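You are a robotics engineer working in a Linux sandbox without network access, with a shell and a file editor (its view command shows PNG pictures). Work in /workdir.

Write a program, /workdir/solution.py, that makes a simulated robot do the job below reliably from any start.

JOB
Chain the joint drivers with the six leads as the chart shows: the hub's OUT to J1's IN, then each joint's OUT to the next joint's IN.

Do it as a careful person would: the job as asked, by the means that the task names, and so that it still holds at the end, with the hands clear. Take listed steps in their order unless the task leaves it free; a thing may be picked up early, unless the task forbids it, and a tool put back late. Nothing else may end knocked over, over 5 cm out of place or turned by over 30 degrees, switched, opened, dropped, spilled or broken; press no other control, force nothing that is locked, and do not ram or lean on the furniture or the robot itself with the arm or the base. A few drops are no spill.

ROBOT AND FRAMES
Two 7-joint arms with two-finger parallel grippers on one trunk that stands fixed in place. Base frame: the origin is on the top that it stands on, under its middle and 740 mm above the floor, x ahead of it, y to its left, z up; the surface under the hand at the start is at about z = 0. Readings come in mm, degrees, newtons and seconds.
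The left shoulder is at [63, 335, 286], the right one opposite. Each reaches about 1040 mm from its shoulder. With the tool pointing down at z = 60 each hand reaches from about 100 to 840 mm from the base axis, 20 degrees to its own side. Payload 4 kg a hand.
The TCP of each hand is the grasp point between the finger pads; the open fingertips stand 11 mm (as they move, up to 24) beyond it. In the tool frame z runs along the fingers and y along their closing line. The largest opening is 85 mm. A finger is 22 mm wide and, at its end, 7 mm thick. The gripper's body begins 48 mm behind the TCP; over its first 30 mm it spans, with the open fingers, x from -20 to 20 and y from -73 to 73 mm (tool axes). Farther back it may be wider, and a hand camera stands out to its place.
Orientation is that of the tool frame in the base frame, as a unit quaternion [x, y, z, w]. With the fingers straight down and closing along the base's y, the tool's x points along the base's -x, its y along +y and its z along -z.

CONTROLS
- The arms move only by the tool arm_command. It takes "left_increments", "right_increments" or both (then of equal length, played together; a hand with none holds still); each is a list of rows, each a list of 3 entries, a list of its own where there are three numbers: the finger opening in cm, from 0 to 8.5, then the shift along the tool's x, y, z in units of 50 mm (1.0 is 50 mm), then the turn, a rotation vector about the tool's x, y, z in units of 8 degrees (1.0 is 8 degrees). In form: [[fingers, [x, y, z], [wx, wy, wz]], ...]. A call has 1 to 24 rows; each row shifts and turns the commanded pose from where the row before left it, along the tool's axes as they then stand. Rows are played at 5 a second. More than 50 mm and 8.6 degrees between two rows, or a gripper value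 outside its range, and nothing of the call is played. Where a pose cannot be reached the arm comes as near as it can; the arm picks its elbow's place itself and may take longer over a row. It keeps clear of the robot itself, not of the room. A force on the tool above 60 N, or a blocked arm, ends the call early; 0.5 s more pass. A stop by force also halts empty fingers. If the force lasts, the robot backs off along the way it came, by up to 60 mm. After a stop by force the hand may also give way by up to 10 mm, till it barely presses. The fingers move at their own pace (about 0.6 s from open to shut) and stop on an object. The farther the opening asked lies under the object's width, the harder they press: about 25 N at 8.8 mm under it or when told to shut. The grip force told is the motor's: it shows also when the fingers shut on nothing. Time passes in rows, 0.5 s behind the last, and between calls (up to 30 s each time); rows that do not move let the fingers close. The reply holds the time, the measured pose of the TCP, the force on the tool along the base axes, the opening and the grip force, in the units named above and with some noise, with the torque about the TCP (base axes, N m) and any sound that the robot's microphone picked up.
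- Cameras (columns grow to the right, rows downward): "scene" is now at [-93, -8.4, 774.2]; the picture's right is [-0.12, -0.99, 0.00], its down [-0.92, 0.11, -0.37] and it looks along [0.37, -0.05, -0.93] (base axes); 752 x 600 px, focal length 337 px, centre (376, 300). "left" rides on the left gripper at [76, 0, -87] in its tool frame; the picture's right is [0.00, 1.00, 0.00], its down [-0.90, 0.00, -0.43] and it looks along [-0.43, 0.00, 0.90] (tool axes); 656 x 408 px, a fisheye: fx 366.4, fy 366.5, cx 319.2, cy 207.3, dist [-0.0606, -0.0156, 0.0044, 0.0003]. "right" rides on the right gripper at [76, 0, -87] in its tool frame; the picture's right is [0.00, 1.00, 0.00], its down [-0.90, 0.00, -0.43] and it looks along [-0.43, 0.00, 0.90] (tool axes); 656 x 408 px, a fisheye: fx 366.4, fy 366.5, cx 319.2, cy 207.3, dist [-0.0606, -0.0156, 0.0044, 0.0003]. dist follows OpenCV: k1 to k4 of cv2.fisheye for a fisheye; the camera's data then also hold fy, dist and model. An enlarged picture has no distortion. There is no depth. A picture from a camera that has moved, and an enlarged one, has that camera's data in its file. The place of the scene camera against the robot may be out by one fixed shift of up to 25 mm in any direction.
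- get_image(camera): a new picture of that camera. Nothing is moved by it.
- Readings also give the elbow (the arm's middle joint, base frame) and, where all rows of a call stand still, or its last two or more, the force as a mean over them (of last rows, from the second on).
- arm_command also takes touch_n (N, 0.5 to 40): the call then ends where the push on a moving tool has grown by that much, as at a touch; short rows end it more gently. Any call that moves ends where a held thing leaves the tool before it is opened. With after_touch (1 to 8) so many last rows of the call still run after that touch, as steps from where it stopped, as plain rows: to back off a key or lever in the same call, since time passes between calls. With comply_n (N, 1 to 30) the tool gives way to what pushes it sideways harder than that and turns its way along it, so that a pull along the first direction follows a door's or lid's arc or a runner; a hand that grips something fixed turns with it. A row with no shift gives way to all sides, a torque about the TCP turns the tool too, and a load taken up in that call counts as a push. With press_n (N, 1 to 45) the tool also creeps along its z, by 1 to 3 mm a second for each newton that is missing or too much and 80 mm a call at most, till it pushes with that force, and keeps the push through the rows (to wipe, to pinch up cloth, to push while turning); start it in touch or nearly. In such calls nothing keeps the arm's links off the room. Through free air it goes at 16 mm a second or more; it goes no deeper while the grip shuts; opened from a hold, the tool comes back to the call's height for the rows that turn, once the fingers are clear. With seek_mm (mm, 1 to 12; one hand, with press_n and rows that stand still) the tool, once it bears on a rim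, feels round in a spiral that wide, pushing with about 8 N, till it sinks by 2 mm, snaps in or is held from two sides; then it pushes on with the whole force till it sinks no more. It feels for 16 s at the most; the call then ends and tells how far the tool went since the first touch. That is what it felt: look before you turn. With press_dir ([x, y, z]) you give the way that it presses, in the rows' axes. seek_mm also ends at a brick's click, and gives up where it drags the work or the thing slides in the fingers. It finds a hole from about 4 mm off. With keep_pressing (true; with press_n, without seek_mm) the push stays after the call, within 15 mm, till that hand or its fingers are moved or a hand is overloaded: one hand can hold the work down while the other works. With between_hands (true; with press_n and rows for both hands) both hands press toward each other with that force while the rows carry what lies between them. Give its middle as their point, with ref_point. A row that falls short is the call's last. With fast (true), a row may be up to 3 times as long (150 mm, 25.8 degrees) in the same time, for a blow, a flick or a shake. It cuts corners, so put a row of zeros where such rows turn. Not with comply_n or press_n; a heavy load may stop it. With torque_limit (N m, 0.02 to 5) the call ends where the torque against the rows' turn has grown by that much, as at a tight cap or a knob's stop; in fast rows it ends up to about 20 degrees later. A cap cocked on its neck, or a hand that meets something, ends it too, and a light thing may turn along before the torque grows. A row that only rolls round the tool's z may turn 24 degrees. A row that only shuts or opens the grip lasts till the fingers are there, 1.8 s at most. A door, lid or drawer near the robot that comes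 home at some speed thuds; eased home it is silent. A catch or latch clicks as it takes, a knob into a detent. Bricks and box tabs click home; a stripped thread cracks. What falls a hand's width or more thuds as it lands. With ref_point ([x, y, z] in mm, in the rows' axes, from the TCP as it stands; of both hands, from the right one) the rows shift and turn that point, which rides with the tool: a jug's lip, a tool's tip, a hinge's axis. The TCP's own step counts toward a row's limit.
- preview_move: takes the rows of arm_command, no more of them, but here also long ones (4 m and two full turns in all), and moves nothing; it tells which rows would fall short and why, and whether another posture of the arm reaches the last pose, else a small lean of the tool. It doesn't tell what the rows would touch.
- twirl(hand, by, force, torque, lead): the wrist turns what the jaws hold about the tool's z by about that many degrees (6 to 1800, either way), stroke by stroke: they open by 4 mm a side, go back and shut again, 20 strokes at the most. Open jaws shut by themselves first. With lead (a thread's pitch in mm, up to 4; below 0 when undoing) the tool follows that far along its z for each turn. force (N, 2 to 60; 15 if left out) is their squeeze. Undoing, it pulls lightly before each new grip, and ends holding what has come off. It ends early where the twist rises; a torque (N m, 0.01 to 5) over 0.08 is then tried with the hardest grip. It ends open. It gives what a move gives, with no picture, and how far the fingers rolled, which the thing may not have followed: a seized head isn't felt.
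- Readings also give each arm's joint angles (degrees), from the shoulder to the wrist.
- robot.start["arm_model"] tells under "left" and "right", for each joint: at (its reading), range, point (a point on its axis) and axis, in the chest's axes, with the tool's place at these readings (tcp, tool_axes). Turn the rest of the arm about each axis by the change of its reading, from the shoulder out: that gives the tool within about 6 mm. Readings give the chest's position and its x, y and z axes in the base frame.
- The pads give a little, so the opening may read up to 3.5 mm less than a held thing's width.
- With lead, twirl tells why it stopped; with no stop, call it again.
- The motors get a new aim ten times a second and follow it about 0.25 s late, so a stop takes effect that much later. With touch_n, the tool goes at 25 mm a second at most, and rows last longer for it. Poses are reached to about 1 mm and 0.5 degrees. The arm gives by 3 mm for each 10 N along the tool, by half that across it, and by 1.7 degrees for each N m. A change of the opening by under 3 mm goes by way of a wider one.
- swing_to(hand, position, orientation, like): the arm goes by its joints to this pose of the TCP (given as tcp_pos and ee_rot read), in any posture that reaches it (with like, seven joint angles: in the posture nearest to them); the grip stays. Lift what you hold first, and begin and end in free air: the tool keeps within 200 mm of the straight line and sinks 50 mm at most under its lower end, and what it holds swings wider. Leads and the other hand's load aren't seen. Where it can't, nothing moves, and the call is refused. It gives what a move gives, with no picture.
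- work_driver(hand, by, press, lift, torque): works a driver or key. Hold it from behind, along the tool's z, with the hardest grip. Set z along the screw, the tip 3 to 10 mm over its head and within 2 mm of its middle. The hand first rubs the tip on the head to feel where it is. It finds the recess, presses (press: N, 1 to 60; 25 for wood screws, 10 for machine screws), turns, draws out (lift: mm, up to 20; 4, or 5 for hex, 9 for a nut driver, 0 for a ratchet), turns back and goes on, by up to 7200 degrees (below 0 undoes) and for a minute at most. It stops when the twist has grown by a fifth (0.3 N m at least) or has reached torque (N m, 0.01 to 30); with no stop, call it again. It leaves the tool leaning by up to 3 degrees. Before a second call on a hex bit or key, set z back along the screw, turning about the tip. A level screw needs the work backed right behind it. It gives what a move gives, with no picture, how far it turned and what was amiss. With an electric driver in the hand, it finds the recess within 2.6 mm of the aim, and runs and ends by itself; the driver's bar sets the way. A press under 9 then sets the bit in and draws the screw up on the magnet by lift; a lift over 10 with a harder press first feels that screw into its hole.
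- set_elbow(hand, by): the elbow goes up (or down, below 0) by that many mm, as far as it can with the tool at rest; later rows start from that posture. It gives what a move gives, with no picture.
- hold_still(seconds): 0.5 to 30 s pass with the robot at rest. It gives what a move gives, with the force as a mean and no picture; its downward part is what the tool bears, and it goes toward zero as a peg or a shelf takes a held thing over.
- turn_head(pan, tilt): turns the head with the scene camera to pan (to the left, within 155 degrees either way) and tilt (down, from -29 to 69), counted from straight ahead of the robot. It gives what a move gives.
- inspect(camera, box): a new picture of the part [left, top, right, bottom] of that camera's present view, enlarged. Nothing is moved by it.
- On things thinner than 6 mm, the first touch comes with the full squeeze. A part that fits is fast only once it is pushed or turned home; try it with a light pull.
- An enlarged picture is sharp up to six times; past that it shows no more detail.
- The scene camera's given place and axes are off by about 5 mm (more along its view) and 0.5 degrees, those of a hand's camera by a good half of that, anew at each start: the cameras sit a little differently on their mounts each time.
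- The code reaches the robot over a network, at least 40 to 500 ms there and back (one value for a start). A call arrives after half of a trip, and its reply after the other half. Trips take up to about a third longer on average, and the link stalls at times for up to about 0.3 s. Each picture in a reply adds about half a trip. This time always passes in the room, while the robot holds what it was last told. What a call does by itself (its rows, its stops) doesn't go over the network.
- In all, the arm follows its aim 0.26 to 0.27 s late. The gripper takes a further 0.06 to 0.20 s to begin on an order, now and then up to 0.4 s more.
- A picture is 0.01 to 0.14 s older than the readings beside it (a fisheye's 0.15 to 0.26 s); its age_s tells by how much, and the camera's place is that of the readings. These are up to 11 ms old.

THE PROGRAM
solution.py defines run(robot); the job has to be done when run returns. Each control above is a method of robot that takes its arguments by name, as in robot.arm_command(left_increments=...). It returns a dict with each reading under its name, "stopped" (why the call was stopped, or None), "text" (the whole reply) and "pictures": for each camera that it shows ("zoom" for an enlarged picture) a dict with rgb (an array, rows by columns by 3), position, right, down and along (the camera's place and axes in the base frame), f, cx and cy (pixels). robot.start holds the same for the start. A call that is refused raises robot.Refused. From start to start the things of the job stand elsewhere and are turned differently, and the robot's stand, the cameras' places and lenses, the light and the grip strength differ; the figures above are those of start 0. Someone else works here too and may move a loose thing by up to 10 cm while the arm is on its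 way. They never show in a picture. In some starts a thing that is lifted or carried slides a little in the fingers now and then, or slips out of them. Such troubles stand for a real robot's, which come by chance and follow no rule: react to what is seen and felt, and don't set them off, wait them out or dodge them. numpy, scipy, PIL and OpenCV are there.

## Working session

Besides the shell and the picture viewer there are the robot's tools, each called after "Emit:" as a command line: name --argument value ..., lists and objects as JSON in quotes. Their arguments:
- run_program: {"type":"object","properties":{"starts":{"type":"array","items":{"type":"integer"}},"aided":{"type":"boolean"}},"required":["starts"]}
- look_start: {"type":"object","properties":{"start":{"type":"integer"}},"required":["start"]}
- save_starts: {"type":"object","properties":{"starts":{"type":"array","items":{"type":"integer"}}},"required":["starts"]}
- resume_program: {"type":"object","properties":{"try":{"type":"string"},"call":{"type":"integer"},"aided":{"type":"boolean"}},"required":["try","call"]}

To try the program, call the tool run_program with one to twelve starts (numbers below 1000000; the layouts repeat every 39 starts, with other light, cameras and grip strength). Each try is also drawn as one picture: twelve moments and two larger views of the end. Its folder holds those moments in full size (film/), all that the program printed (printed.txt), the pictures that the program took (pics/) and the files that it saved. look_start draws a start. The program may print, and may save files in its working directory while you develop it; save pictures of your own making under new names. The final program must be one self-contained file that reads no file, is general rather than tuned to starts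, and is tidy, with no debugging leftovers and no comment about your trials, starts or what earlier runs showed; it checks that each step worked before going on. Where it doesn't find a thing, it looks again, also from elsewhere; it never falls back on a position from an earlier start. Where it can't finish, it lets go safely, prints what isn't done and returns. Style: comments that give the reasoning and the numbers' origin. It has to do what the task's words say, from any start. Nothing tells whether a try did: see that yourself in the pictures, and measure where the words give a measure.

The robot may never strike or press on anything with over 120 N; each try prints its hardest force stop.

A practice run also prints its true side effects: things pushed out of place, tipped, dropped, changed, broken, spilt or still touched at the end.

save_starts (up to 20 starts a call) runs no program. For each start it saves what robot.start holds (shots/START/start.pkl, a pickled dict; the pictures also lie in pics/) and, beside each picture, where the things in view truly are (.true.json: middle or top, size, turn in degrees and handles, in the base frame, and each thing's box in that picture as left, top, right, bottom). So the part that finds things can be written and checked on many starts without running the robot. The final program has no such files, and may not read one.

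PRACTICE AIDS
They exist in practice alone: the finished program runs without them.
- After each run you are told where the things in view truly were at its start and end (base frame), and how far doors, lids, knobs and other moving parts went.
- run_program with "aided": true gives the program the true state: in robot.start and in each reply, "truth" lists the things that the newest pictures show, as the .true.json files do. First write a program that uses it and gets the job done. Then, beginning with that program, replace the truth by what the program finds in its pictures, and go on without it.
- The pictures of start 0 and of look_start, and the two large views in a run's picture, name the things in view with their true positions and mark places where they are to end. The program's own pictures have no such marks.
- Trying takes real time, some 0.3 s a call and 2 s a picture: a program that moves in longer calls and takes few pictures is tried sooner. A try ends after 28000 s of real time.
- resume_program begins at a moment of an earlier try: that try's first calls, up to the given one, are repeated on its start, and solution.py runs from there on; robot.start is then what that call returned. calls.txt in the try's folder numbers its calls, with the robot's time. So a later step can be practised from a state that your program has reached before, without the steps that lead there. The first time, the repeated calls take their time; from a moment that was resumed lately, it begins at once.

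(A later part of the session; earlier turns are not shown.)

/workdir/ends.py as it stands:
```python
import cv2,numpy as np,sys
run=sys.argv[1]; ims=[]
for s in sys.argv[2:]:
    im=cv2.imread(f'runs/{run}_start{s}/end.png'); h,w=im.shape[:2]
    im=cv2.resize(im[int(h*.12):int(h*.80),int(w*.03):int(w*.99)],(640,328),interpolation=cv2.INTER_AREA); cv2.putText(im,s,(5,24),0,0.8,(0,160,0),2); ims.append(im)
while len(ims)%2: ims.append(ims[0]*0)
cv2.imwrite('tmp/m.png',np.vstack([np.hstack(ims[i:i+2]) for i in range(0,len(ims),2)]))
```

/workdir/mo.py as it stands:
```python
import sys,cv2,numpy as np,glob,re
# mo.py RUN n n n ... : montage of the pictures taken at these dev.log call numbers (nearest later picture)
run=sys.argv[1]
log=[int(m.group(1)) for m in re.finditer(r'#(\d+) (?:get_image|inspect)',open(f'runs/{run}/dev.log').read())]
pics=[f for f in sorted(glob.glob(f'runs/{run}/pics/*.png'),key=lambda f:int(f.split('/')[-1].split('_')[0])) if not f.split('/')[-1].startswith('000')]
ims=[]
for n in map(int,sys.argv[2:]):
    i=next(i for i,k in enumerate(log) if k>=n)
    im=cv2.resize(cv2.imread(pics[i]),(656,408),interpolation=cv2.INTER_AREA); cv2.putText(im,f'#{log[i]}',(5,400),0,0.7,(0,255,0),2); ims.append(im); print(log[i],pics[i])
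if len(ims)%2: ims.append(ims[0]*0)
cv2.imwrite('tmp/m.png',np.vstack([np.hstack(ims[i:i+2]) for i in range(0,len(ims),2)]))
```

Emit:
run_program --starts '[21,60,99,138,177,216,109,152,104,105]'

```text
start 21: the program ran to its end; ended at 2112 s after 1392 calls; force stops 0; side effects: bus blue lead is still touched; picture: runs/030_start21/film.png
truly, at the start (base frame, mm): red lead middle [62.0, 138.0, 3.0]; red plug middle [132.0, 221.0, 7.0], turned -54.0 degrees; red plug middle [162.0, 179.0, 7.0], turned -54.0 degrees; white lead middle [-19.0, 47.0, 3.0]; white plug middle [88.0, 65.0, 7.0], turned -95.0 degrees; white plug middle [84.0, 14.0, 7.0], turned -95.0 degrees; blue lead middle [34.0, -111.0, 4.0]; blue plug middle [106.0, -31.0, 7.0], turned -53.0 degrees; blue plug middle [136.0, -73.0, 7.0], turned -58.0 degrees; yellow lead middle [66.0, -163.0, 4.0]; yellow plug middle [173.0, -137.0, 7.0], turned -86.0 degrees; yellow plug middle [168.0, -186.0, 7.0], turned -91.0 degrees; green lead middle [60.0, -249.0, 3.0]; green plug middle [168.0, -233.0, 7.0], turned -93.0 degrees; green plug middle [161.0, -284.0, 7.0], turned -98.0 degrees; purple lead middle [60.0, -397.0, 3.0]
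truly, at the end (base frame, mm): red lead middle [110.0, -327.0, 16.0]; red plug middle [207.0, -264.0, 40.0], turned -90.0 degrees; red plug middle [207.0, -386.0, 40.0], turned -90.0 degrees; white lead middle [109.0, 70.0, 21.0]; white plug middle [207.0, 148.0, 40.0], turned -90.0 degrees; white plug middle [207.0, -6.0, 40.0], turned -91.0 degrees; blue lead middle [109.0, -1.0, 33.0]; blue plug middle [207.0, 79.0, 40.0], turned -87.0 degrees; blue plug middle [207.0, -42.0, 40.0], turned -89.0 degrees; yellow lead middle [121.0, -65.0, 21.0]; yellow plug middle [207.0, 44.0, 40.0], turned -89.0 degrees; yellow plug middle [207.0, -178.0, 40.0], turned -90.0 degrees; green lead middle [107.0, -153.0, 20.0]; green plug middle [207.0, -92.0, 40.0], turned -90.0 degrees; green plug middle [207.0, -214.0, 40.0], turned -91.0 degrees; purple lead middle [122.0, -241.0, 22.0]
The chain is complete.
seated 12 pops 2 t 2112 put_down:8 plug_in:32 insert:14 slide_out:13 fetch:3 start_over:2 tried 32

start 60: the program ran to its end; ended at 1995 s after 1045 calls; force stops 0; side effects: bus red lead is still touched; bus blue lead is still touched; picture: runs/030_start60/film.png
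truly, at the start (base frame, mm): red lead middle [62.0, 138.0, 3.0]; red plug middle [132.0, 221.0, 7.0], turned -54.0 degrees; red plug middle [162.0, 179.0, 7.0], turned -54.0 degrees; white lead middle [-18.0, 47.0, 3.0]; white plug middle [88.0, 65.0, 7.0], turned -95.0 degrees; white plug middle [84.0, 13.0, 7.0], turned -95.0 degrees; blue lead middle [34.0, -111.0, 4.0]; blue plug middle [106.0, -31.0, 7.0], turned -53.0 degrees; blue plug middle [136.0, -73.0, 7.0], turned -58.0 degrees; yellow lead middle [66.0, -163.0, 4.0]; yellow plug middle [173.0, -137.0, 7.0], turned -86.0 degrees; yellow plug middle [168.0, -186.0, 7.0], turned -91.0 degrees; green lead middle [60.0, -249.0, 3.0]; green plug middle [168.0, -234.0, 7.0], turned -93.0 degrees; green plug middle [161.0, -284.0, 7.0], turned -98.0 degrees; purple lead middle [60.0, -397.0, 3.0]
truly, at the end (base frame, mm): red lead middle [130.0, -342.0, 36.0]; red plug middle [206.0, -264.0, 41.0], turned 89.0 degrees; red plug middle [207.0, -386.0, 40.0], turned -90.0 degrees; white lead middle [110.0, 71.0, 21.0]; white plug middle [207.0, 148.0, 40.0], turned -90.0 degrees; white plug middle [207.0, -6.0, 40.0], turned -90.0 degrees; blue lead middle [110.0, 2.0, 30.0]; blue plug middle [207.0, 79.0, 40.0], turned -88.0 degrees; blue plug middle [207.0, -42.0, 40.0], turned -89.0 degrees; yellow lead middle [121.0, -65.0, 22.0]; yellow plug middle [207.0, 44.0, 41.0], turned -89.0 degrees; yellow plug middle [207.0, -178.0, 40.0], turned -90.0 degrees; green lead middle [107.0, -153.0, 20.0]; green plug middle [207.0, -92.0, 40.0], turned -90.0 degrees; green plug middle [207.0, -214.0, 40.0], turned -90.0 degrees; purple lead middle [132.0, -236.0, 38.0]
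The chain is complete.
seated 12 pops 1 t 1994 put_down:10 plug_in:31 insert:13 slide_out:7 fetch:2 start_over:1 tried 31

start 99: the program ran to its end; ended at 1842 s after 1221 calls; force stops 0; side effects: none; picture: runs/030_start99/film.png
truly, at the start (base frame, mm): red lead middle [62.0, 138.0, 3.0]; red plug middle [132.0, 221.0, 7.0], turned -54.0 degrees; red plug middle [162.0, 179.0, 7.0], turned -54.0 degrees; white lead middle [-19.0, 47.0, 3.0]; white plug middle [88.0, 65.0, 7.0], turned -95.0 degrees; white plug middle [84.0, 14.0, 7.0], turned -95.0 degrees; blue lead middle [34.0, -111.0, 4.0]; blue plug middle [106.0, -31.0, 7.0], turned -53.0 degrees; blue plug middle [136.0, -73.0, 7.0], turned -58.0 degrees; yellow lead middle [66.0, -163.0, 4.0]; yellow plug middle [173.0, -137.0, 7.0], turned -86.0 degrees; yellow plug middle [168.0, -186.0, 7.0], turned -91.0 degrees; green lead middle [60.0, -249.0, 3.0]; green plug middle [168.0, -233.0, 7.0], turned -93.0 degrees; green plug middle [161.0, -284.0, 7.0], turned -98.0 degrees; purple lead middle [60.0, -397.0, 3.0]
truly, at the end (base frame, mm): red lead middle [110.0, -339.0, 20.0]; red plug middle [207.0, -264.0, 41.0], turned -90.0 degrees; red plug middle [207.0, -386.0, 40.0], turned -90.0 degrees; white lead middle [110.0, 71.0, 21.0]; white plug middle [207.0, 148.0, 40.0], turned -90.0 degrees; white plug middle [207.0, -6.0, 40.0], turned -90.0 degrees; blue lead middle [106.0, 18.0, 22.0]; blue plug middle [207.0, 80.0, 40.0], turned -90.0 degrees; blue plug middle [207.0, -42.0, 40.0], turned -90.0 degrees; yellow lead middle [122.0, -62.0, 20.0]; yellow plug middle [207.0, 44.0, 40.0], turned -89.0 degrees; yellow plug middle [207.0, -177.0, 40.0],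 turned -92.0 degrees; green lead middle [107.0, -151.0, 21.0]; green plug middle [207.0, -92.0, 40.0], turned -90.0 degrees; green plug middle [207.0, -214.0, 40.0], turned -90.0 degrees; purple lead middle [151.0, -246.0, 32.0]
The chain is complete.
seated 12 pops 2 t 1841 put_down:7 plug_in:30 insert:14 slide_out:10 fetch:3 start_over:2 tried 30

start 138: the program ran to its end; ended at 3223 s after 1933 calls; force stops 0; side effects: bus red lead is still touched; bus blue lead is still touched; picture: runs/030_start138/film.png
truly, at the start (base frame, mm): red lead middle [62.0, 138.0, 3.0]; red plug middle [132.0, 221.0, 7.0], turned -54.0 degrees; red plug middle [162.0, 179.0, 7.0], turned -54.0 degrees; white lead middle [-19.0, 47.0, 3.0]; white plug middle [88.0, 65.0, 7.0], turned -95.0 degrees; white plug middle [84.0, 14.0, 7.0], turned -95.0 degrees; blue lead middle [34.0, -111.0, 4.0]; blue plug middle [106.0, -31.0, 7.0], turned -53.0 degrees; blue plug middle [136.0, -73.0, 7.0], turned -58.0 degrees; yellow lead middle [66.0, -163.0, 4.0]; yellow plug middle [173.0, -137.0, 7.0], turned -86.0 degrees; yellow plug middle [168.0, -186.0, 7.0], turned -91.0 degrees; green lead middle [60.0, -249.0, 3.0]; green plug middle [168.0, -233.0, 7.0], turned -93.0 degrees; green plug middle [161.0, -284.0, 7.0], turned -98.0 degrees; purple lead middle [60.0, -397.0, 3.0]
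truly, at the end (base frame, mm): red lead middle [75.0, -276.0, 28.0]; red plug middle [56.0, -180.0, 7.0], turned -70.0 degrees; red plug middle [206.0, -385.0, 40.0], turned -94.0 degrees; white lead middle [109.0, 69.0, 22.0]; white plug middle [207.0, 147.0, 40.0], turned -88.0 degrees; white plug middle [207.0, -6.0, 40.0], turned -90.0 degrees; blue lead middle [104.0, 18.0, 40.0]; blue plug middle [207.0, 79.0, 40.0], turned -88.0 degrees; blue plug middle [206.0, -41.0, 40.0], turned -93.0 degrees; yellow lead middle [119.0, -68.0, 31.0]; yellow plug middle [206.0, 44.0, 40.0], turned -88.0 degrees; yellow plug middle [206.0, -177.0, 40.0], turned -93.0 degrees; green lead middle [135.0, -199.0, 22.0]; green plug middle [207.0, -93.0, 40.0], turned -88.0 degrees; green plug middle [207.0, -214.0, 40.0], turned -91.0 degrees; purple lead middle [136.0, -232.0, 27.0]
Stopped: dev time limit
Not plugged: J6 IN
seated 11 pops 2 t 3222 put_down:21 plug_in:48 insert:14 slide_out:11 fetch:5 start_over:2 tried 48

start 177: the program ran to its end; ended at 3221 s after 1942 calls; force stops 0; side effects: bus blue lead is still touched; picture: runs/030_start177/film.png
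truly, at the start (base frame, mm): red lead middle [62.0, 138.0, 3.0]; red plug middle [132.0, 221.0, 7.0], turned -54.0 degrees; red plug middle [162.0, 179.0, 7.0], turned -54.0 degrees; white lead middle [-18.0, 47.0, 3.0]; white plug middle [88.0, 65.0, 7.0], turned -95.0 degrees; white plug middle [84.0, 13.0, 7.0], turned -95.0 degrees; blue lead middle [34.0, -111.0, 4.0]; blue plug middle [106.0, -31.0, 7.0], turned -53.0 degrees; blue plug middle [136.0, -73.0, 7.0], turned -58.0 degrees; yellow lead middle [66.0, -163.0, 4.0]; yellow plug middle [173.0, -137.0, 7.0], turned -86.0 degrees; yellow plug middle [168.0, -186.0, 7.0], turned -91.0 degrees; green lead middle [60.0, -249.0, 3.0]; green plug middle [168.0, -234.0, 7.0], turned -93.0 degrees; green plug middle [161.0, -284.0, 7.0], turned -98.0 degrees; purple lead middle [60.0, -397.0, 3.0]
truly, at the end (base frame, mm): red lead middle [31.0, -255.0, 6.0]; red plug middle [71.0, -189.0, 7.0], turned -94.0 degrees; red plug middle [159.0, -232.0, 11.0], turned -73.0 degrees; white lead middle [110.0, 71.0, 20.0]; white plug middle [207.0, 148.0, 40.0], turned -90.0 degrees; white plug middle [207.0, -6.0, 40.0], turned -90.0 degrees; blue lead middle [109.0, -2.0, 30.0]; blue plug middle [207.0, 79.0, 40.0], turned -87.0 degrees; blue plug middle [207.0, -43.0, 40.0], turned -88.0 degrees; yellow lead middle [121.0, -65.0, 21.0]; yellow plug middle [207.0, 43.0, 40.0], turned -88.0 degrees; yellow plug middle [207.0, -178.0, 40.0], turned -90.0 degrees; green lead middle [109.0, -150.0, 17.0]; green plug middle [207.0, -92.0, 40.0], turned -90.0 degrees; green plug middle [206.0, -213.0, 39.0], turned -92.0 degrees; purple lead middle [123.0, -246.0, 22.0]
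Stopped: dev time limit
Not plugged: J5 OUT, J6 IN
seated 10 pops 2 t 3220 put_down:25 plug_in:61 insert:12 slide_out:14 fetch:8 start_over:2 tried 62

start 216: the program ran to its end; ended at 2134 s after 1062 calls; force stops 0; side effects: bus blue lead is still touched; picture: runs/030_start216/film.png
truly, at the start (base frame, mm): red lead middle [62.0, 138.0, 3.0]; red plug middle [132.0, 221.0, 7.0], turned -54.0 degrees; red plug middle [162.0, 179.0, 7.0], turned -54.0 degrees; white lead middle [-19.0, 47.0, 3.0]; white plug middle [88.0, 65.0, 7.0], turned -95.0 degrees; white plug middle [84.0, 14.0, 7.0], turned -95.0 degrees; blue lead middle [34.0, -111.0, 4.0]; blue plug middle [106.0, -31.0, 7.0], turned -53.0 degrees; blue plug middle [136.0, -73.0, 7.0], turned -58.0 degrees; yellow lead middle [66.0, -163.0, 4.0]; yellow plug middle [173.0, -137.0, 7.0], turned -86.0 degrees; yellow plug middle [168.0, -186.0, 7.0], turned -91.0 degrees; green lead middle [60.0, -249.0, 3.0]; green plug middle [168.0, -233.0, 7.0], turned -93.0 degrees; green plug middle [161.0, -284.0, 7.0], turned -98.0 degrees; purple lead middle [60.0, -397.0, 3.0]
truly, at the end (base frame, mm): red lead middle [61.0, 149.0, 3.0]; red plug middle [134.0, 223.0, 7.0], turned -60.0 degrees; red plug middle [166.0, 186.0, 7.0], turned -59.0 degrees; white lead middle [110.0, 72.0, 21.0]; white plug middle [207.0, 148.0, 40.0], turned -90.0 degrees; white plug middle [207.0, -6.0, 40.0], turned -90.0 degrees; blue lead middle [91.0, 45.0, 25.0]; blue plug middle [207.0, 80.0, 40.0], turned -90.0 degrees; blue plug middle [105.0, -70.0, 14.0], turned -144.0 degrees; yellow lead middle [120.0, -38.0, 3.0]; yellow plug middle [200.0, -111.0, 7.0], turned -148.0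 degrees; yellow plug middle [130.0, -153.0, 7.0], turned -163.0 degrees; green lead middle [60.0, -249.0, 3.0]; green plug middle [168.0, -233.0, 7.0], turned -93.0 degrees; green plug middle [161.0, -284.0, 7.0], turned -98.0 degrees; purple lead middle [60.0, -397.0, 3.0]
Stopped: the blue lead won't go in
Not plugged: J1 OUT, J2 OUT, J3 IN, J3 OUT, J4 IN, J4 OUT, J5 IN, J5 OUT, J6 IN
seated 3 pops 7 t 2133 put_down:44 plug_in:39 insert:11 slide_out:8 fetch:7 start_over:7 tried 39

start 109: the program ran to its end; ended at 992 s after 524 calls; force stops 0; side effects: none; picture: runs/030_start109/film.png
truly, at the start (base frame, mm): red lead middle [92.0, 151.0, 4.0]; red plug middle [184.0, 204.0, 7.0], turned -75.0 degrees; red plug middle [197.0, 174.0, 7.0], turned -64.0 degrees; white lead middle [100.0, 121.0, 5.0]; white plug middle [209.0, 104.0, 7.0], turned -112.0 degrees; white plug middle [186.0, 61.0, 7.0], turned -110.0 degrees; blue lead middle [97.0, -28.0, 3.0]; blue plug middle [198.0, 12.0, 7.0], turned -82.0 degrees; blue plug middle [205.0, -40.0, 7.0], turned -83.0 degrees; yellow lead middle [94.0, -62.0, 6.0]; yellow plug middle [209.0, -98.0, 7.0], turned -116.0 degrees; yellow plug middle [140.0, -157.0, 7.0], turned -134.0 degrees; green lead middle [33.0, -251.0, 6.0]; green plug middle [123.0, -203.0, 8.0], turned 127.0 degrees; green plug middle [132.0, -232.0, 7.0], turned 92.0 degrees; purple lead middle [107.0, -211.0, 3.0]
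truly, at the end (base frame, mm): red lead middle [158.0, -274.0, 20.0]; red plug middle [257.0, -214.0, 40.0], turned -91.0 degrees; red plug middle [257.0, -336.0, 40.0], turned -90.0 degrees; white lead middle [159.0, 123.0, 23.0]; white plug middle [257.0, 198.0, 40.0], turned -90.0 degrees; white plug middle [257.0, 44.0, 40.0], turned -90.0 degrees; blue lead middle [157.0, 68.0, 21.0]; blue plug middle [257.0, 130.0, 40.0], turned -90.0 degrees; blue plug middle [257.0, 8.0, 40.0], turned -90.0 degrees; yellow lead middle [170.0, -17.0, 24.0]; yellow plug middle [257.0, 94.0, 40.0], turned -90.0 degrees; yellow plug middle [257.0, -128.0, 40.0], turned -90.0 degrees; green lead middle [169.0, -102.0, 21.0]; green plug middle [257.0, -164.0, 40.0], turned -90.0 degrees; green plug middle [257.0, -42.0, 39.0], turned -90.0 degrees; purple lead middle [170.0, -189.0, 20.0]
The chain is complete.
seated 12 pops 0 t 991 insert:12 plug_in:18 put_down:4 slide_out:2 fetch:1 tried 18

start 152: the program ran to its end; ended at 1137 s after 627 calls; force stops 0; side effects: none; picture: runs/030_start152/film.png
truly, at the start (base frame, mm): red lead middle [27.0, 213.0, 3.0]; red plug middle [135.0, 217.0, 7.0], turned -102.0 degrees; red plug middle [125.0, 166.0, 7.0], turned -102.0 degrees; white lead middle [18.0, 57.0, 3.0]; white plug middle [110.0, 114.0, 7.0], turned -73.0 degrees; white plug middle [126.0, 64.0, 7.0], turned -73.0 degrees; blue lead middle [-15.0, -33.0, 3.0]; blue plug middle [84.0, 11.0, 7.0], turned -80.0 degrees; blue plug middle [94.0, -40.0, 7.0], turned -80.0 degrees; yellow lead middle [73.0, -76.0, 3.0]; yellow plug middle [180.0, -47.0, 7.0], turned -96.0 degrees; yellow plug middle [175.0, -99.0, 7.0], turned -96.0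 degrees; green lead middle [37.0, -149.0, 3.0]; green plug middle [145.0, -161.0, 7.0], turned -111.0 degrees; green plug middle [126.0, -210.0, 7.0], turned -111.0 degrees; purple lead middle [66.0, -266.0, 3.0]
truly, at the end (base frame, mm): red lead middle [108.0, -276.0, 20.0]; red plug middle [207.0, -214.0, 40.0], turned -90.0 degrees; red plug middle [207.0, -336.0, 41.0], turned -90.0 degrees; white lead middle [110.0, 122.0, 21.0]; white plug middle [207.0, 198.0, 40.0], turned -90.0 degrees; white plug middle [207.0, 44.0, 40.0], turned -90.0 degrees; blue lead middle [106.0, 68.0, 20.0]; blue plug middle [207.0, 130.0, 40.0], turned -90.0 degrees; blue plug middle [207.0, 8.0, 40.0], turned -90.0 degrees; yellow lead middle [120.0, -20.0, 25.0]; yellow plug middle [207.0, 94.0, 40.0], turned -90.0 degrees; yellow plug middle [207.0, -128.0, 40.0], turned -90.0 degrees; green lead middle [107.0, -101.0, 21.0]; green plug middle [207.0, -42.0, 40.0], turned -90.0 degrees; green plug middle [207.0, -164.0, 40.0], turned -90.0 degrees; purple lead middle [119.0, -189.0, 25.0]
The chain is complete.
seated 12 pops 0 t 1136 insert:12 plug_in:18 put_down:4 slide_out:2 fetch:1 tried 18

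start 104: the program ran to its end; ended at 859 s after 502 calls; force stops 0; side effects: none; picture: runs/030_start104/film.png
truly, at the start (base frame, mm): red lead middle [-2.0, 260.0, 3.0]; red plug middle [107.0, 259.0, 7.0], turned -104.0 degrees; red plug middle [94.0, 209.0, 7.0], turned -104.0 degrees; white lead middle [47.0, 103.0, 3.0]; white plug middle [142.0, 155.0, 7.0], turned -75.0 degrees; white plug middle [155.0, 105.0, 7.0], turned -75.0 degrees; blue lead middle [40.0, 35.0, 4.0]; blue plug middle [146.0, 63.0, 7.0], turned -88.0 degrees; blue plug middle [144.0, 12.0, 7.0], turned -91.0 degrees; yellow lead middle [12.0, -20.0, 4.0]; yellow plug middle [115.0, -38.0, 7.0], turned -114.0 degrees; yellow plug middle [103.0, -84.0, 7.0], turned -113.0 degrees; green lead middle [24.0, -170.0, 3.0]; green plug middle [125.0, -129.0, 7.0], turned -82.0 degrees; green plug middle [132.0, -181.0, 7.0], turned -82.0 degrees; purple lead middle [61.0, -298.0, 3.0]
truly, at the end (base frame, mm): red lead middle [108.0, -226.0, 19.0]; red plug middle [207.0, -164.0, 40.0], turned -90.0 degrees; red plug middle [207.0, -286.0, 40.0], turned -90.0 degrees; white lead middle [110.0, 175.0, 20.0]; white plug middle [207.0, 248.0, 40.0], turned -90.0 degrees; white plug middle [207.0, 94.0, 40.0], turned -90.0 degrees; blue lead middle [119.0, 118.0, 23.0]; blue plug middle [207.0, 180.0, 40.0], turned -90.0 degrees; blue plug middle [207.0, 58.0, 40.0], turned -90.0 degrees; yellow lead middle [120.0, 39.0, 25.0]; yellow plug middle [207.0, 144.0, 40.0], turned -90.0 degrees; yellow plug middle [207.0, -78.0, 40.0], turned -90.0 degrees; green lead middle [107.0, -52.0, 21.0]; green plug middle [207.0, 8.0, 40.0], turned -90.0 degrees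; green plug middle [207.0, -114.0, 40.0], turned -90.0 degrees; purple lead middle [119.0, -139.0, 27.0]
The chain is complete.
seated 12 pops 0 t 858 insert:12 plug_in:13 put_down:1 fetch:1 tried 13

start 105: the program ran to its end; ended at 629 s after 388 calls; force stops 0; side effects: none; picture: runs/030_start105/film.png
truly, at the start (base frame, mm): red lead middle [19.0, 95.0, 5.0]; red plug middle [98.0, 172.0, 7.0], turned -62.0 degrees; red plug middle [129.0, 113.0, 7.0], turned -66.0 degrees; white lead middle [23.0, 56.0, 5.0]; white plug middle [135.0, 48.0, 7.0], turned -107.0 degrees; white plug middle [111.0, 0.0, 7.0], turned -106.0 degrees; blue lead middle [121.0, 56.0, 3.0]; blue plug middle [224.0, 23.0, 7.0], turned -121.0 degrees; blue plug middle [197.0, -21.0, 7.0], turned -121.0 degrees; yellow lead middle [119.0, -154.0, 3.0]; yellow plug middle [217.0, -107.0, 7.0], turned -79.0 degrees; yellow plug middle [228.0, -158.0, 7.0], turned -79.0 degrees; green lead middle [104.0, -255.0, 3.0]; green plug middle [202.0, -210.0, 7.0], turned -80.0 degrees; green plug middle [212.0, -261.0, 7.0], turned -80.0 degrees; purple lead middle [121.0, -416.0, 3.0]
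truly, at the end (base frame, mm): red lead middle [158.0, -328.0, 20.0]; red plug middle [257.0, -264.0, 40.0], turned -90.0 degrees; red plug middle [257.0, -386.0, 41.0], turned -90.0 degrees; white lead middle [159.0, 72.0, 23.0]; white plug middle [257.0, 148.0, 40.0], turned -90.0 degrees; white plug middle [257.0, -6.0, 40.0], turned -90.0 degrees; blue lead middle [157.0, 19.0, 21.0]; blue plug middle [257.0, 80.0, 40.0], turned -90.0 degrees; blue plug middle [257.0, -42.0, 40.0], turned -90.0 degrees; yellow lead middle [170.0, -67.0, 25.0]; yellow plug middle [257.0, 44.0, 40.0], turned -90.0 degrees; yellow plug middle [257.0, -178.0, 40.0], turned -90.0 degrees; green lead middle [157.0, -153.0, 21.0]; green plug middle [257.0, -92.0, 40.0], turned -90.0 degrees; green plug middle [257.0, -214.0, 40.0], turned -90.0 degrees; purple lead middle [169.0, -239.0, 27.0]
The chain is complete.
seated 12 pops 0 t 629 insert:12 plug_in:13 put_down:1 fetch:1 tried 13
```

```bash
cd /workdir; python3 sm.py 030_start21,030_start99 | cut -c1-150 | sed 's/~ //g'; python3 ends.py 030 21 60 99 138 177 216
```

```text
== 030_start21
0 L53 #49 t75 r whi(97,64,h-4,0.86) HUBO c11.0 g14/30 stg put
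1 L89 #72 t119 r whi(140,80,h-7,0.87) HUBO c1.5 g17/10 dir in
2 L140 #106 t165 r whi(102,-3,h-56,0.88) J1I c43.2 g115/-20n stg slide(121,4)
3 L179 #132 t204 r whi(105,-3,h-68,0.86) J1I c32.7 g105/-20n stg touch#151 high+2.2 slide(150,17)
4 L217 #156 t240 r whi(153,25,h-49,0.86) J1I c1.5 g17/10 dir seek in touch#188
5 L275 #197 t299 r blu(113,-25,h36,0.99) J2I c15.2 g24/40n stg put
6 L309 #218 t335 r blu(158,-28,h14,0.99) J2I c3.0 g17/10n dir in
7 L363 #255 t382 r blu(199,-88,h-11,0.93) J1O c0.0 g14/0 dir touch#273 high+1.7 in
8 L409 #285 t420 l yel(159,-181,h-49,0.85) J3I c0.0 g14/0 dir in
9 L455 #315 t475 l yel(210,-115,h-39,0.66) J2O c23.5 g95/22n stg slide(174,-149)
10 L492 #339 t510 l yel(186,-134,h-46,0.82) J2O c2.7 g24/-10 dir EASE in
11 L542 #370 t557 l gre(178,-235,h-3,0.94) J4I c0.0 g14/0 dir in
12 L589 #401 t598 l gre(171,-286,h-46,0.94) J3O c17.8 g75/-20 stg slide(181,-268)
13 L718 #517 t639 l gre(174,-275,h-51,0.94) J3O c13.5 g14/-20nr-10 dir in
14 L812 #594 t686 r pur(177,-391,h-10,0.91) J4O c21.7 g14/22nr10 stg put
15 L876 #645 t778 r pur(184,-402,h-6,0.93) J4O c17.8 g55/30 stg slide(156,-466)
16 L933 #688 t877 r pur(151,-487,h-3,0.49) J5I c17.2 g45/30 stg MISS
17 L996 #739 t979 r pur(154,-472,h-18,0.55) J4O c17.8 g55/30 stg slide(155,-452)
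18 L1057 #786 t1081 r pur(154,-454,h-18,0.89) J4O c11.3 g17/22 stg put
19 L1124 #839 t1193 r pur(182,-434,h-8,0.91) J4O c3.9 g24/22 dir in
20 L1203 #901 t1316 ~
21 L1220 #914 t1337 START-OVER POP#929 FETCH in
22 L1270 #954 t1423 l pur(61,-114,h-19,0.89) J5I c5.7 g24/10R dir slide(31,-132) ROLL
23 L1327 #996 t1491 l pur(104,-193,h-23,0.82) J5I c18.8 g115/10 stg slide(57,-209)
24 L1363 #1018 t1525 l pur(80,-184,h-14,0.64) J5I c15.2 g65/0 stg slide(31,-193)
25 L1394 #1035 t1550 l pur(13,-226,h-51,0.84) J5I c8.0 g14/0 stg put
26 L1440 #1067 t1593 l pur(140,-193,h-5,0.83) J5I c28.4 g135/15n stg touch#1085 high+2.5 slide(99,-165)
27 L1477 #1090 t1622 START-OVER POP#1107 FETCH in
28 L1535 #1137 t1712 l pur(74,-112,h-2,0.97) J5I c15.8 g45/15 stg slide(27,-128)
29 L1579 #1168 t1757 l pur(29,-138,h-9,0.90) J5I c3.0 g14/0R dir ROLL put
30 L1620 #1193 t1797 l pur(126,-176,h-6,0.79) J5I c3.0 g14/0R dir in
31 L1671 #1227 t1854 r red(184,198,h37,0.89) J5O c16.2 g55/0n stg touch#1251 slide(150,189)
32 L1710 #1253 t1898 r red(181,197,h38,0.89) J5O c18.8 g65/10n stg slide(147,186)
33 L1740 #1269 t1923 r red(145,188,h41,0.87) J5O c3.9 g24/22 dir FETCH in ~
34 L1816 #1326 t2028 l red(119,-245,h55,0.90) J6I c8.4 g24/22Rn dir in ~
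== 030_start99
0 L61 #57 t83 r whi(97,64,h-4,0.85) HUBO c11.0 g14/30 stg put
1 L97 #80 t128 r whi(141,81,h-5,0.86) HUBO c1.5 g17/10 dir in
2 L153 #119 t180 r whi(102,-4,h-56,0.87) J1I c45.7 g115/-20n stg slide(91,12)
3 L189 #142 t218 r whi(90,10,h-57,0.86) J1I c19.0 g115/-10 stg slide(109,17)
4 L225 #164 t252 r whi(92,9,h-71,0.86) J1I c19.3 g75/-20n stg slide(160,23)
5 L264 #189 t290 r whi(186,51,h-35,0.90) J1I c1.0 g14/-10 dir in
6 L313 #221 t336 r blu(113,-25,h37,0.99) J2I c15.2 g24/40n stg put
7 L353 #248 t378 r blu(157,-27,h17,0.98) J2I c3.0 g17/10n dir in
8 L406 #284 t425 r blu(193,-97,h-21,0.91) J1O c1.7 g24/0 dir in
9 L460 #322 t472 l yel(164,-182,h-51,0.82) J3I c0.0 g14/0 dir in
10 L514 #360 t535 l yel(210,-125,h-49,0.68) J2O c28.1 g105/22n stg slide(173,-158)
11 L549 #382 t570 l yel(189,-124,h-43,0.81) J2O c5.7 g24/-10R dir in
12 L598 #414 t623 l gre(177,-233,h-3,0.94) J4I c0.0 g14/0 dir in
13 L640 #440 t660 l gre(172,-284,h-46,0.91) J3O c17.2 g85/-10 stg slide(153,-237)
14 L749 #536 t699 l gre(147,-242,h-52,0.91) J3O c1.0 g14/-10 dir in
15 L801 #571 t742 r pur(178,-390,h-11,0.92) J4O c21.7 g14/22nr10 stg put
16 L860 #617 t830 r pur(182,-400,h-6,0.93) J4O c20.2 g85/40 stg touch#640 MISS
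17 L899 #644 t887 l pur(181,-399,h-6,0.90) J4O c23.5 g14/10Rnr-10 stg put touch#678
18 L949 #680 t952 l pur(169,-231,h23,0.92) J4O c3.5 g20/10n dir in
19 L1013 #727 t1014 r pur(220,-460,h-76,0.52) J5I c23.0 g14/30 stg put
20 L1076 #777 t1110 ~
21 L1093 #789 t1134 START-OVER POP#803 FETCH in
22 L1141 #827 t1217 l pur(109,-117,h56,0.90) J5I c11.0 g17/-10n stg slide(92,-127) ROLL
23 L1194 #865 t1281 l pur(144,-172,h-12,0.52) J5I c15.9 g45/0n stg MISS
24 L1230 #889 t1311 l pur(145,-172,h-13,0.52) J5I c16.2 g65/10 stg slide(129,-160)
25 L1267 #912 t1340 l pur(100,-107,h50,0.75) J5I c15.8 g45/0n stg slide(105,-126)
26 L1302 #933 t1368 l pur(103,-120,h52,0.86) J5I c14.2 g45/0 stg slide(116,-134)
27 L1338 #955 t1397 START-OVER POP#969 FETCH in
28 L1389 #995 t1481 l pur(103,-142,h-53,0.75) J5I c20.2 g75/-20n stg MISS
29 L1425 #1020 t1523 l pur(121,-124,h-2,0.70) J5I c40.0 g14/0R dir slide(101,-124) in
30 L1484 #1060 t1586 r red(169,185,h36,0.89) J5O c11.5 g14/-20n stg put
31 L1527 #1090 t1638 r red(160,181,h11,0.87) J5O c3.9 g24/22 dir FETCH in ~
32 L1608 #1152 t1749 l red(119,-248,h72,0.87) J6I c17.5 g24/22Rn dir in ~
```

View /workdir/tmp/m.png

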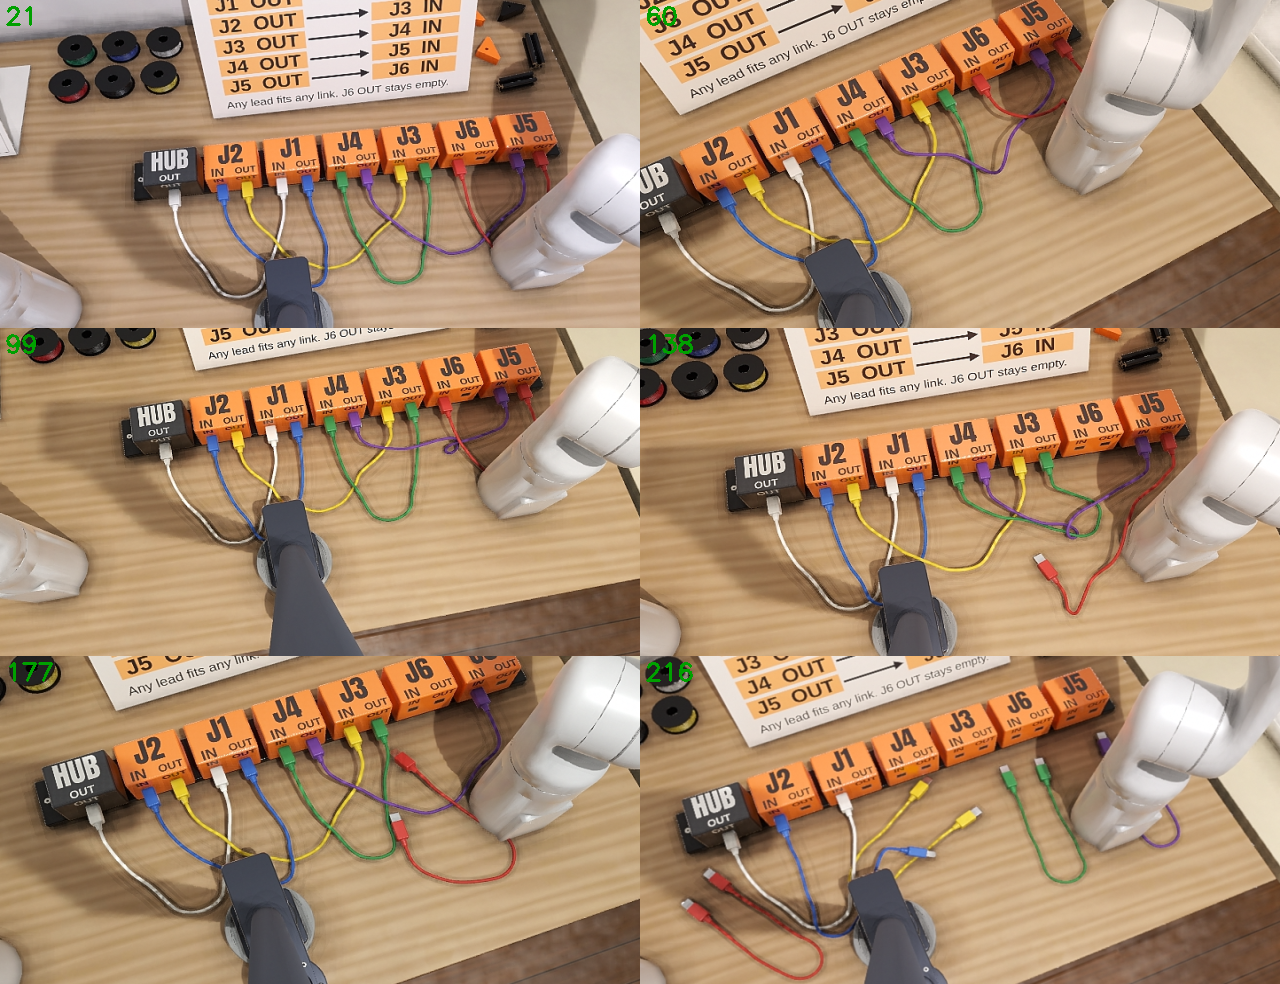

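```bash
cd /workdir && python3 sm.py 030_start177 24 52 | cut -c1-130 | sed 's/~ //g'; python3 sm.py 030_start216 6 24 | cut -c1-130 | sed 's/~ //g';  python3 sm.py 030_start138 32 60 | cut -c1-130 | sed 's/~ //g'
```

```text
== 030_start177
24 L1090 #759 t1234 l pur(177,-234,h-19,0.94) J5I c16.8 g45/10n stg put
25 L1129 #784 t1269 START-OVER POP#796 FETCH seek in
26 L1178 #822 t1356 l pur(72,-118,h18,0.94) J5I c14.8 g55/0 stg slide(22,-122)
27 L1221 #852 t1404 l pur(17,-188,h-45,0.86) J5I c3.0 g14/0R dir in
28 L1263 #877 t1453 r red(170,184,h36,0.90) J5O c15.8 g45/0n stg put
29 L1297 #898 t1498 r red(162,176,h4,0.89) J5O c3.9 g24/22 dir ROLL
30 L1342 #929 t1548 r red(161,87,h-26,0.89) J5O c9.5 g17/-10 stg slide(141,87)
31 L1384 #957 t1586 r red(141,87,h-29,0.89) J5O c5.9 g24/22n dir FETCH touch#1011
32 L1454 #1013 t1665 l red(104,-237,h49,0.87) J5O c15.7 g3/22n stg put
33 L1517 #1062 t1710 l red(103,-235,h51,0.87) J5O c17.5 g-12/0Rn stg put
34 L1558 #1089 t1755 l red(127,-252,h41,0.90) J5O c11.0 g14/30 stg put
35 L1600 #1117 t1803 l red(165,-255,h40,0.87) J5O c12.0 g14/10R stg put
36 L1640 #1143 t1848 l red(143,-275,h42,0.88) J5O c12.5 g14/15R stg put
37 L1684 #1173 t1904 l red(152,-300,h23,0.72) J5O c16.0 g-12/10R stg put
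38 L1729 #1204 t1957 l red(159,-267,h10,0.90) J5O c10.2 g14/22 stg FETCH
39 L1780 #1241 t2034 l red(142,-220,h20,0.87) J5O c11.5 g20/10n stg put
40 L1818 #1265 t2070 l red(159,-236,h9,0.86) J5O c16.5 g20/10n stg put touch#1287
41 L1856 #1289 t2104 l red(136,-223,h15,0.90) J5O c16.0 g14/0R stg put
42 L1899 #1318 t2149 l red(159,-236,h11,0.86) J5O c18.4 g45/22 stg MISS
43 L1928 #1335 t2178 l red(158,-235,h12,0.85) J5O c21.0 g65/30n stg slide(140,-227)
44 L1960 #1353 t2201 l red(136,-221,h23,0.88) J5O c18.9 g45/22n stg MISS
45 L1990 #1371 t2226 l red(136,-222,h23,0.88) J5O c24.3 g20/15n stg FETCH
46 L2039 #1406 t2297 l red(160,-219,h17,0.70) J5O c12.9 g24/0R stg touch#1422 slide(169,-237) put
47 L2076 #1427 t2333 l red(159,-216,h26,0.85) J5O c16.8 g45/15 stg MISS
48 L2104 #1443 t2361 l red(160,-217,h24,0.85) J5O c19.8 g65/30n stg slide(166,-236)
49 L2139 #1464 t2388 l red(163,-233,h27,0.82) J5O c20.2 g45/10R stg MISS
50 L2167 #1480 t2417 l red(164,-234,h24,0.82) J5O c23.0 g14/15n stg put
51 L2211 #1510 t2465 l red(140,-218,h17,0.90) J5O c26.8 g45/30n stg MISS
== 030_start216
6 L247 #155 t295 r blu(113,-24,h37,0.98) J2I c15.2 g24/40n stg put
7 L277 #172 t329 r blu(156,-26,h17,0.98) J2I c2.1 g17/10 dir in
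8 L321 #199 t371 r blu(206,-89,h-10,0.95) J1O c1.0 g20/0 dir touch#213 high+1.8 seek seek seek EASE-FAIL NOT-IN
9 L383 #246 t496 r blu(208,-38,h-3,0.92) J1O c16.2 g65/10 stg slide(208,-58)
10 L412 #261 t519 r blu(207,-57,h-13,0.92) J1O c15.5 g14/-10Rnr10 dir ->stg touch#277 slide(159,-45) put touch#280
11 L449 #282 t560 l blu(166,-81,h-40,0.75) J1O c1.5 g17/10 dir ->stg put touch#313
12 L496 #315 t620 l blu(141,-109,h-61,0.54) J1O c14.4 g17/10 dir ROLL put
13 L532 #335 t655 START-OVER POP#340 FETCH in
14 L568 #360 t721 l blu(106,-90,h39,0.90) J1O c2.0 g20/-10 dir slip#375 ROLL
15 L609 #388 t764 l blu(109,-89,h42,0.81) J1O c9.7 g14/-10n dir slip#402 ROLL put touch#408
16 L647 #410 t802 l blu(176,-139,h-16,0.65) J1O c6.0 g14/0n dir touch#424 MISS
17 L675 #426 t826 l blu(174,-141,h-17,0.64) J1O c9.8 g14/-10n dir touch#442 seek high+-0.1 ->stg slide(172,-161) ROLL put touch#45
18 L721 #454 t874 START-OVER POP#459 FETCH in
19 L761 #483 t945 l blu(99,-69,h-129,0.89) J1O c14.2 g-12/22 stg MISS
20 L789 #500 t979 l blu(98,-69,h-130,0.88) J1O c16.0 g14/40R stg ROLL put
21 L833 #528 t1025 l blu(105,-64,h-103,0.81) J1O c14.5 g-12/10n stg MISS
22 L859 #542 t1055 l blu(105,-65,h-106,0.84) J1O c23.7 g20/30 stg ROLL put
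23 L892 #559 t1101 START-OVER POP#567 FETCH in
== 030_start138
32 L1625 #1156 t1895 r pur(183,-400,h-5,0.93) J4O c20.2 g85/40 stg touch#1183 MISS
33 L1666 #1185 t1960 l pur(183,-400,h-4,0.94) J4O c23.5 g14/10Rnr-10 stg put
34 L1720 #1225 t2038 l pur(169,-234,h30,0.90) J4O c4.5 g17/0R dir in
35 L1789 #1277 t2121
36 L1798 #1282 t2126 START-OVER POP#1295 FETCH in
37 L1849 #1323 t2220 l pur(186,-71,h53,0.84) J5I c20.4 g135/15 stg slide(153,-60)
38 L1885 #1346 t2264 l pur(176,-78,h41,0.88) J5I c17.8 g65/10n stg slide(164,-62)
39 L1923 #1370 t2299 l pur(165,-57,h57,0.87) J5I c14.5 g14/0Rnr-10 dir seek EASE in
40 L1986 #1414 t2388 r red(170,184,h36,0.90) J5O c11.5 g14/-20n stg put
41 L2032 #1447 t2450 r red(161,178,h12,0.89) J5O c3.9 g24/22 dir FETCH in ~
42 L2105 #1501 t2565 l red(82,-262,h117,0.86) J6I c49.2 g-12/22R stg slide(151,-246)
43 L2144 #1527 t2607 l red(126,-255,h104,0.91) J6I c45.5 g-12/15 stg touch#1563 MISS
44 L2197 #1568 t2676 l red(112,-268,h108,0.89) J6I c49.2 g-12/22R stg slide(93,-271)
45 L2238 #1595 t2717 START-OVER POP#1610 FETCH in ~
46 L2302 #1648 t2840 l red(88,-261,h-14,0.83) J6I c21.2 g95/15R stg touch#1777 MISS
47 L2446 #1780 t2970 l red(95,-265,h-40,0.65) J6I c17.2 g45/-20 stg put
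48 L2494 #1814 t3027 l red(88,-250,h-61,0.91) J6I c12.2 g24/-10n stg slide(84,-180) put touch#1849
49 L2547 #1851 t3087 l red(79,-234,h-69,0.93) J6I c9.2 g20/0 stg put
50 L2598 #1888 t3149 l red(165,-190,h-7,0.60) J6I c17.9 g65/10n stg slide(100,-163)
51 L2638 #1914 t3194 PRINT Stopped: dev time limit ~
```

```bash
cd /workdir && sed -n 1129,1185p runs/030_start177/dev.log | grep -v "get_image" | cut -c1-150 | sed -n '14,46p'; sed -n 1384,1454p runs/030_start177/dev.log | sed -n '/> pick/,$p' | grep -v "preview" | cut -c1-150 | head -24; python3 mo.py 030_start177 786 823 853 878
```

```text
< take_hold G(14, 0, False, False)
   #796 t1297 arm_c r  [ 185.1 -127.    61.5] F [-0.5  0.1  0.6] w 15.0 q [ 57  22  -1 143   1  14 121]  heard: pop
> fetch M(0.0 right pur(199.1,-128.4,40,h-0.1,s1.00) ('J4', 'OUT') G(14, 0, False, False) True) [[J4 OUT] [J5 IN]] 
   #797 preview r every row is in reach
   #798 t1303 arm_c r {'touch_n': 7} [ 184.8 -128.1  178.3] F [-0.1 -0.2  0.6] w 15.0 q [ 54   2  -4 133   0  46 122]  
   #799 t1309 arm_c r {'touch_n': 7} [ 185.5 -128.8  297.7] F [ 0.   0.4 -0.6] w 15.0 q [ 57  -9   0 116   0  72 122]  
   #800 t1314 arm_c r {'touch_n': 7} [ 185.  -128.7  418. ] F [ 0.  -1.  -0.5] w 15.0 q [ 57 -11  -1  95   0  95 122]  
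   #801 t1316 arm_c r {'touch_n': 7} [ 184.9 -128.6  433. ] F [ 0.3 -0.2 -0.9] w 15.0 q [ 57 -10  -1  92   0  98 122]  
   #802 t1318 arm_c r  [140.5 -95.7 434.3] F [0.  0.3 0.4] w 15.0 q [ 60  -9  -8  91  -1  98 111]  
   #803 t1318 arm_c r  [140.7 -96.  434.4] F [ 0.2  0.2 -0.3] w 15.0 q [ 60  -9  -8  91  -1  98 111]  
   #804 t1320 arm_c r  [142.6 -93.9 432. ] F [-0.5  0.1  0.4] w 15.0 q [ 60  -8  -8  91  -1  97 112]  
   #805 t1322 arm_c r  [142.5 -94.  432.1] F [0.3 0.5 0.3] w 15.0 q [ 60  -8  -8  91  -1  97 112]  
   #806 t1328 arm_c r  [169.6 -93.  160.3] F [-0.3  0.2  0.7] w 15.0 q [ 57   7  -9 131   2  42 113]  
   #807 t1330 arm_c r  [184.8 -92.   93.7] F [ 0.2 -0.6 -0.6] w 15.0 q [ 58  18  -5 136   4  26 114]  
   #808 t1331 arm_c r  [184.8 -92.2  93.5] F [ 0.1 -0.7 -0.9] w 15.0 q [ 58  18  -5 136   4  26 114]  
   #809 t1332 arm_c r  [185.1 -94.5  93.4] F [ 0.1 -0.4 -0.2] w 15.0 q [ 57  18  -5 136   4  26 114]  
< fetch M(0.0 right pur(199.1,-94.4,72,h-0.1,s1.00) ('J4', 'OUT') G(14, 0, False, False) True)
   #810 t1333 arm_c r  [ 185.4 -128.    93.2] F [ 0.  -0.3  0.6] w 15.0 q [ 53  16  -6 141   4  24 118]  
   #811 t1336 arm_c r {'touch_n': 7} [ 185.9 -129.8   62. ] F [-0.9  0.  -1.1] w 15.0 q [ 54  22  -4 143   6  15 116]  
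> insert G(14, 0, False, False) [J4 OUT] 
   #812 t1337 arm_c r  [ 186.  -129.6   62.1] F [-0.4  0.2  0.1] w 15.0 q [ 54  22  -4 143   6  15 116]  
   #813 t1340 arm_c r {'press_n': 22} [ 189.2 -131.1   61.3] F [-21.    2.1   3. ] w 15.0 q [ 51  23  -6 142   6  16 118]  
   #814 t1342 arm_c r {'press_n': 1.5} [ 188.6 -129.6   61.4] F [-1.2  0.2  0.1] w 15.0 q [ 53  22  -4 143   6  15 116]  
   #815 t1343 arm_c r  [ 185.5 -128.6   62.3] F [ 0.1  0.5 -0.7] w 15.0 q [ 54  22  -4 143   7  15 116]  
   #816 t1344 arm_c r  [ 185.5 -128.3   64.2] F [-0.2 -0.2  0.2] w 15.0 q [ 54  22  -5 143   7  15 116]  
   #817 t1348 arm_c r {'press_n': 22, 'seek_mm': 4} [ 202.8 -129.    64.5] F [-2.9  2.   1. ] w 15.0 q [ 40  24 -12 140   4  19 125] stopped in row 12
   #818 t1350 arm_c r {'press_n': 1.5} [ 202.8 -129.    64.5] F [-0.8  0.9 -0.6] w 15.0 q [ 40  24 -12 140   4  19 125]  
< insert True
   #819 t1351 arm_c r  [ 202.7 -129.    64.5] F [-0.5  0.2  0.2] w 22.0 q [ 40  24 -12 140   4  19 125]  
   #820 t1355 arm_c r {'touch_n': 5} [ 206.9 -129.1  125. ] F [-0.4 -0.3  0.2] w 22.0 q [ 35  13 -17 134   0  35 129]  
   #821 preview r every row is in reach
   #822 t1356 arm_c r  [ 206.7 -128.1  150.7] F [0.6 0.  0.2] w 84.9 q [ 38   8 -17 133   4  39 122]  
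> proud _ [J4 OUT] purple 
> pick M(5.9 right red(141.7,87.4,7,h-29.0,s0.89) ('J5', 'OUT') G(24, 22, False, False) True) [] 
   #969 t1600 arm_c r  [149.5  83.8  88.2] F [ 0.8 -0.2  0.7] w 22.0 q [ 54  34 -11 112 -27  36 110]  
   #970 t1603 arm_c r {'touch_n': 6} [128.9  95.4  48.2] F [0.4 1.1 0.2] w 22.0 q [ 56  40 -13 114 -28  29 111]  
   #971 t1604 arm_c r  [129.   95.3  48.2] F [ 0.1 -0.3  0.5] w 8.0 q [ 56  40 -13 114 -29  28 110]  
   #972 t1606 arm_c r  [129.1  95.3  48.2] F [-0.2  1.5  0.1] w 22.2 q [ 56  40 -13 114 -29  28 110]  
   #973 t1608 arm_c r {'touch_n': 6} [129.   96.   33.6] F [-1.   0.7  0.3] w 22.2 q [ 55  42 -14 114 -29  26 111]  
   #974 t1609 arm_c r  [129.   96.1  33.8] F [-0.3  1.  -0.2] w 22.2 q [ 55  42 -14 114 -29  26 111]  
   #975 t1610 arm_c r {'touch_n': 6} [128.7  95.2  31.2] F [-0.3  0.4  0.7] w 22.2 q [ 55  42 -15 114 -29  25 112]  
   #976 t1612 arm_c r  [128.7  94.9  31.1] F [ 0.1 -1.  -0.4] w 13.5 q [ 55  42 -15 114 -29  25 112]  
< pick M(5.9 right red(141.7,87.4,7,h-29.0,s0.89) ('J5', 'OUT') G(24, 22, False, False) True)
> fetch M(5.9 right red(141.7,87.4,7,h-29.0,s0.89) ('J5', 'OUT') G(24, 22, False, False) False) [[J5 OUT] [J6 IN]] 
   #1000 t1623 arm_c r {'touch_n': 7} [138.1  92.9 145.1] F [0.4 0.3 0.1] w 12.6 q [ 56  29 -11 108 -24  47 107]  
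   #1001 t1628 arm_c r {'touch_n': 7} [157.1  90.4 261.6] F [-0.3  0.  -0.2] w 12.6 q [ 54  22 -11  92 -18  72 108]  
   #1002 t1634 arm_c r {'touch_n': 7} [176.4  87.6 379.2] F [ 0.4 -0.2 -1.4] w 12.6 q [ 52  22 -13  70 -16  96 110]  
   #1003 t1637 arm_c r {'touch_n': 7} [184.7  86.3 433. ] F [-0.7  0.2 -0.4] w 12.6 q [ 53  25 -12  57 -16 108 112]  
   #1004 t1638 arm_c r  [184.7  86.3 433.1] F [ 0.3 -0.1 -0.4] w 12.6 q [ 53  25 -12  57 -16 108 112]  
   #1005 t1639 arm_c r {'touch_n': 7} [184.3  87.8 434.5] F [-0.2  0.4  0.1] w 12.6 q [ 53  25 -12  56 -15 109 111]  
   #1006 t1644 arm_c r  [ 114.8 -181.6  435.4] F [ 0.9 -0.5 -0.2] w 12.6 q [ 35 -12  -4  97 -15 111 138]  
   #1007 t1646 arm_c r  [ 101.1 -237.6  434.6] F [-0.5  0.7 -0.3] w 12.6 q [ 37 -18   4 102 -12 115 144]  
   #1008 t1649 arm_c r  [ 101.1 -237.4  434.6] F [-0.5 -0.1  0.4] w 12.6 q [ 37 -18   4 102 -12 115 144]  
   #1009 t1654 arm_c r  [ 119.1 -237.2  161.7] F [0.7 1.  0.8] w 12.6 q [ 33   8  10 140 -14  59 168]  
   #1010 t1656 arm_c r  [ 130.6 -237.2   93. ] F [-0.4  0.2 -0.9] w 12.6 q [ 22  26   1 142 -17  43 174]  
   #1011 t1660 arm_c r {'touch_n': 5} [ 130.2 -238.1   33.8] F [-1.   0.3 -0.2] w 12.6 q [  8  41 -18 143  -3  26 158] stopped in row 14 (right hand):
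< fetch None
823 runs/030_start177/pics/883_right.png
823 runs/030_start177/pics/883_right.png
856 runs/030_start177/pics/916_left.png
878 runs/030_start177/pics/939_left.png
```

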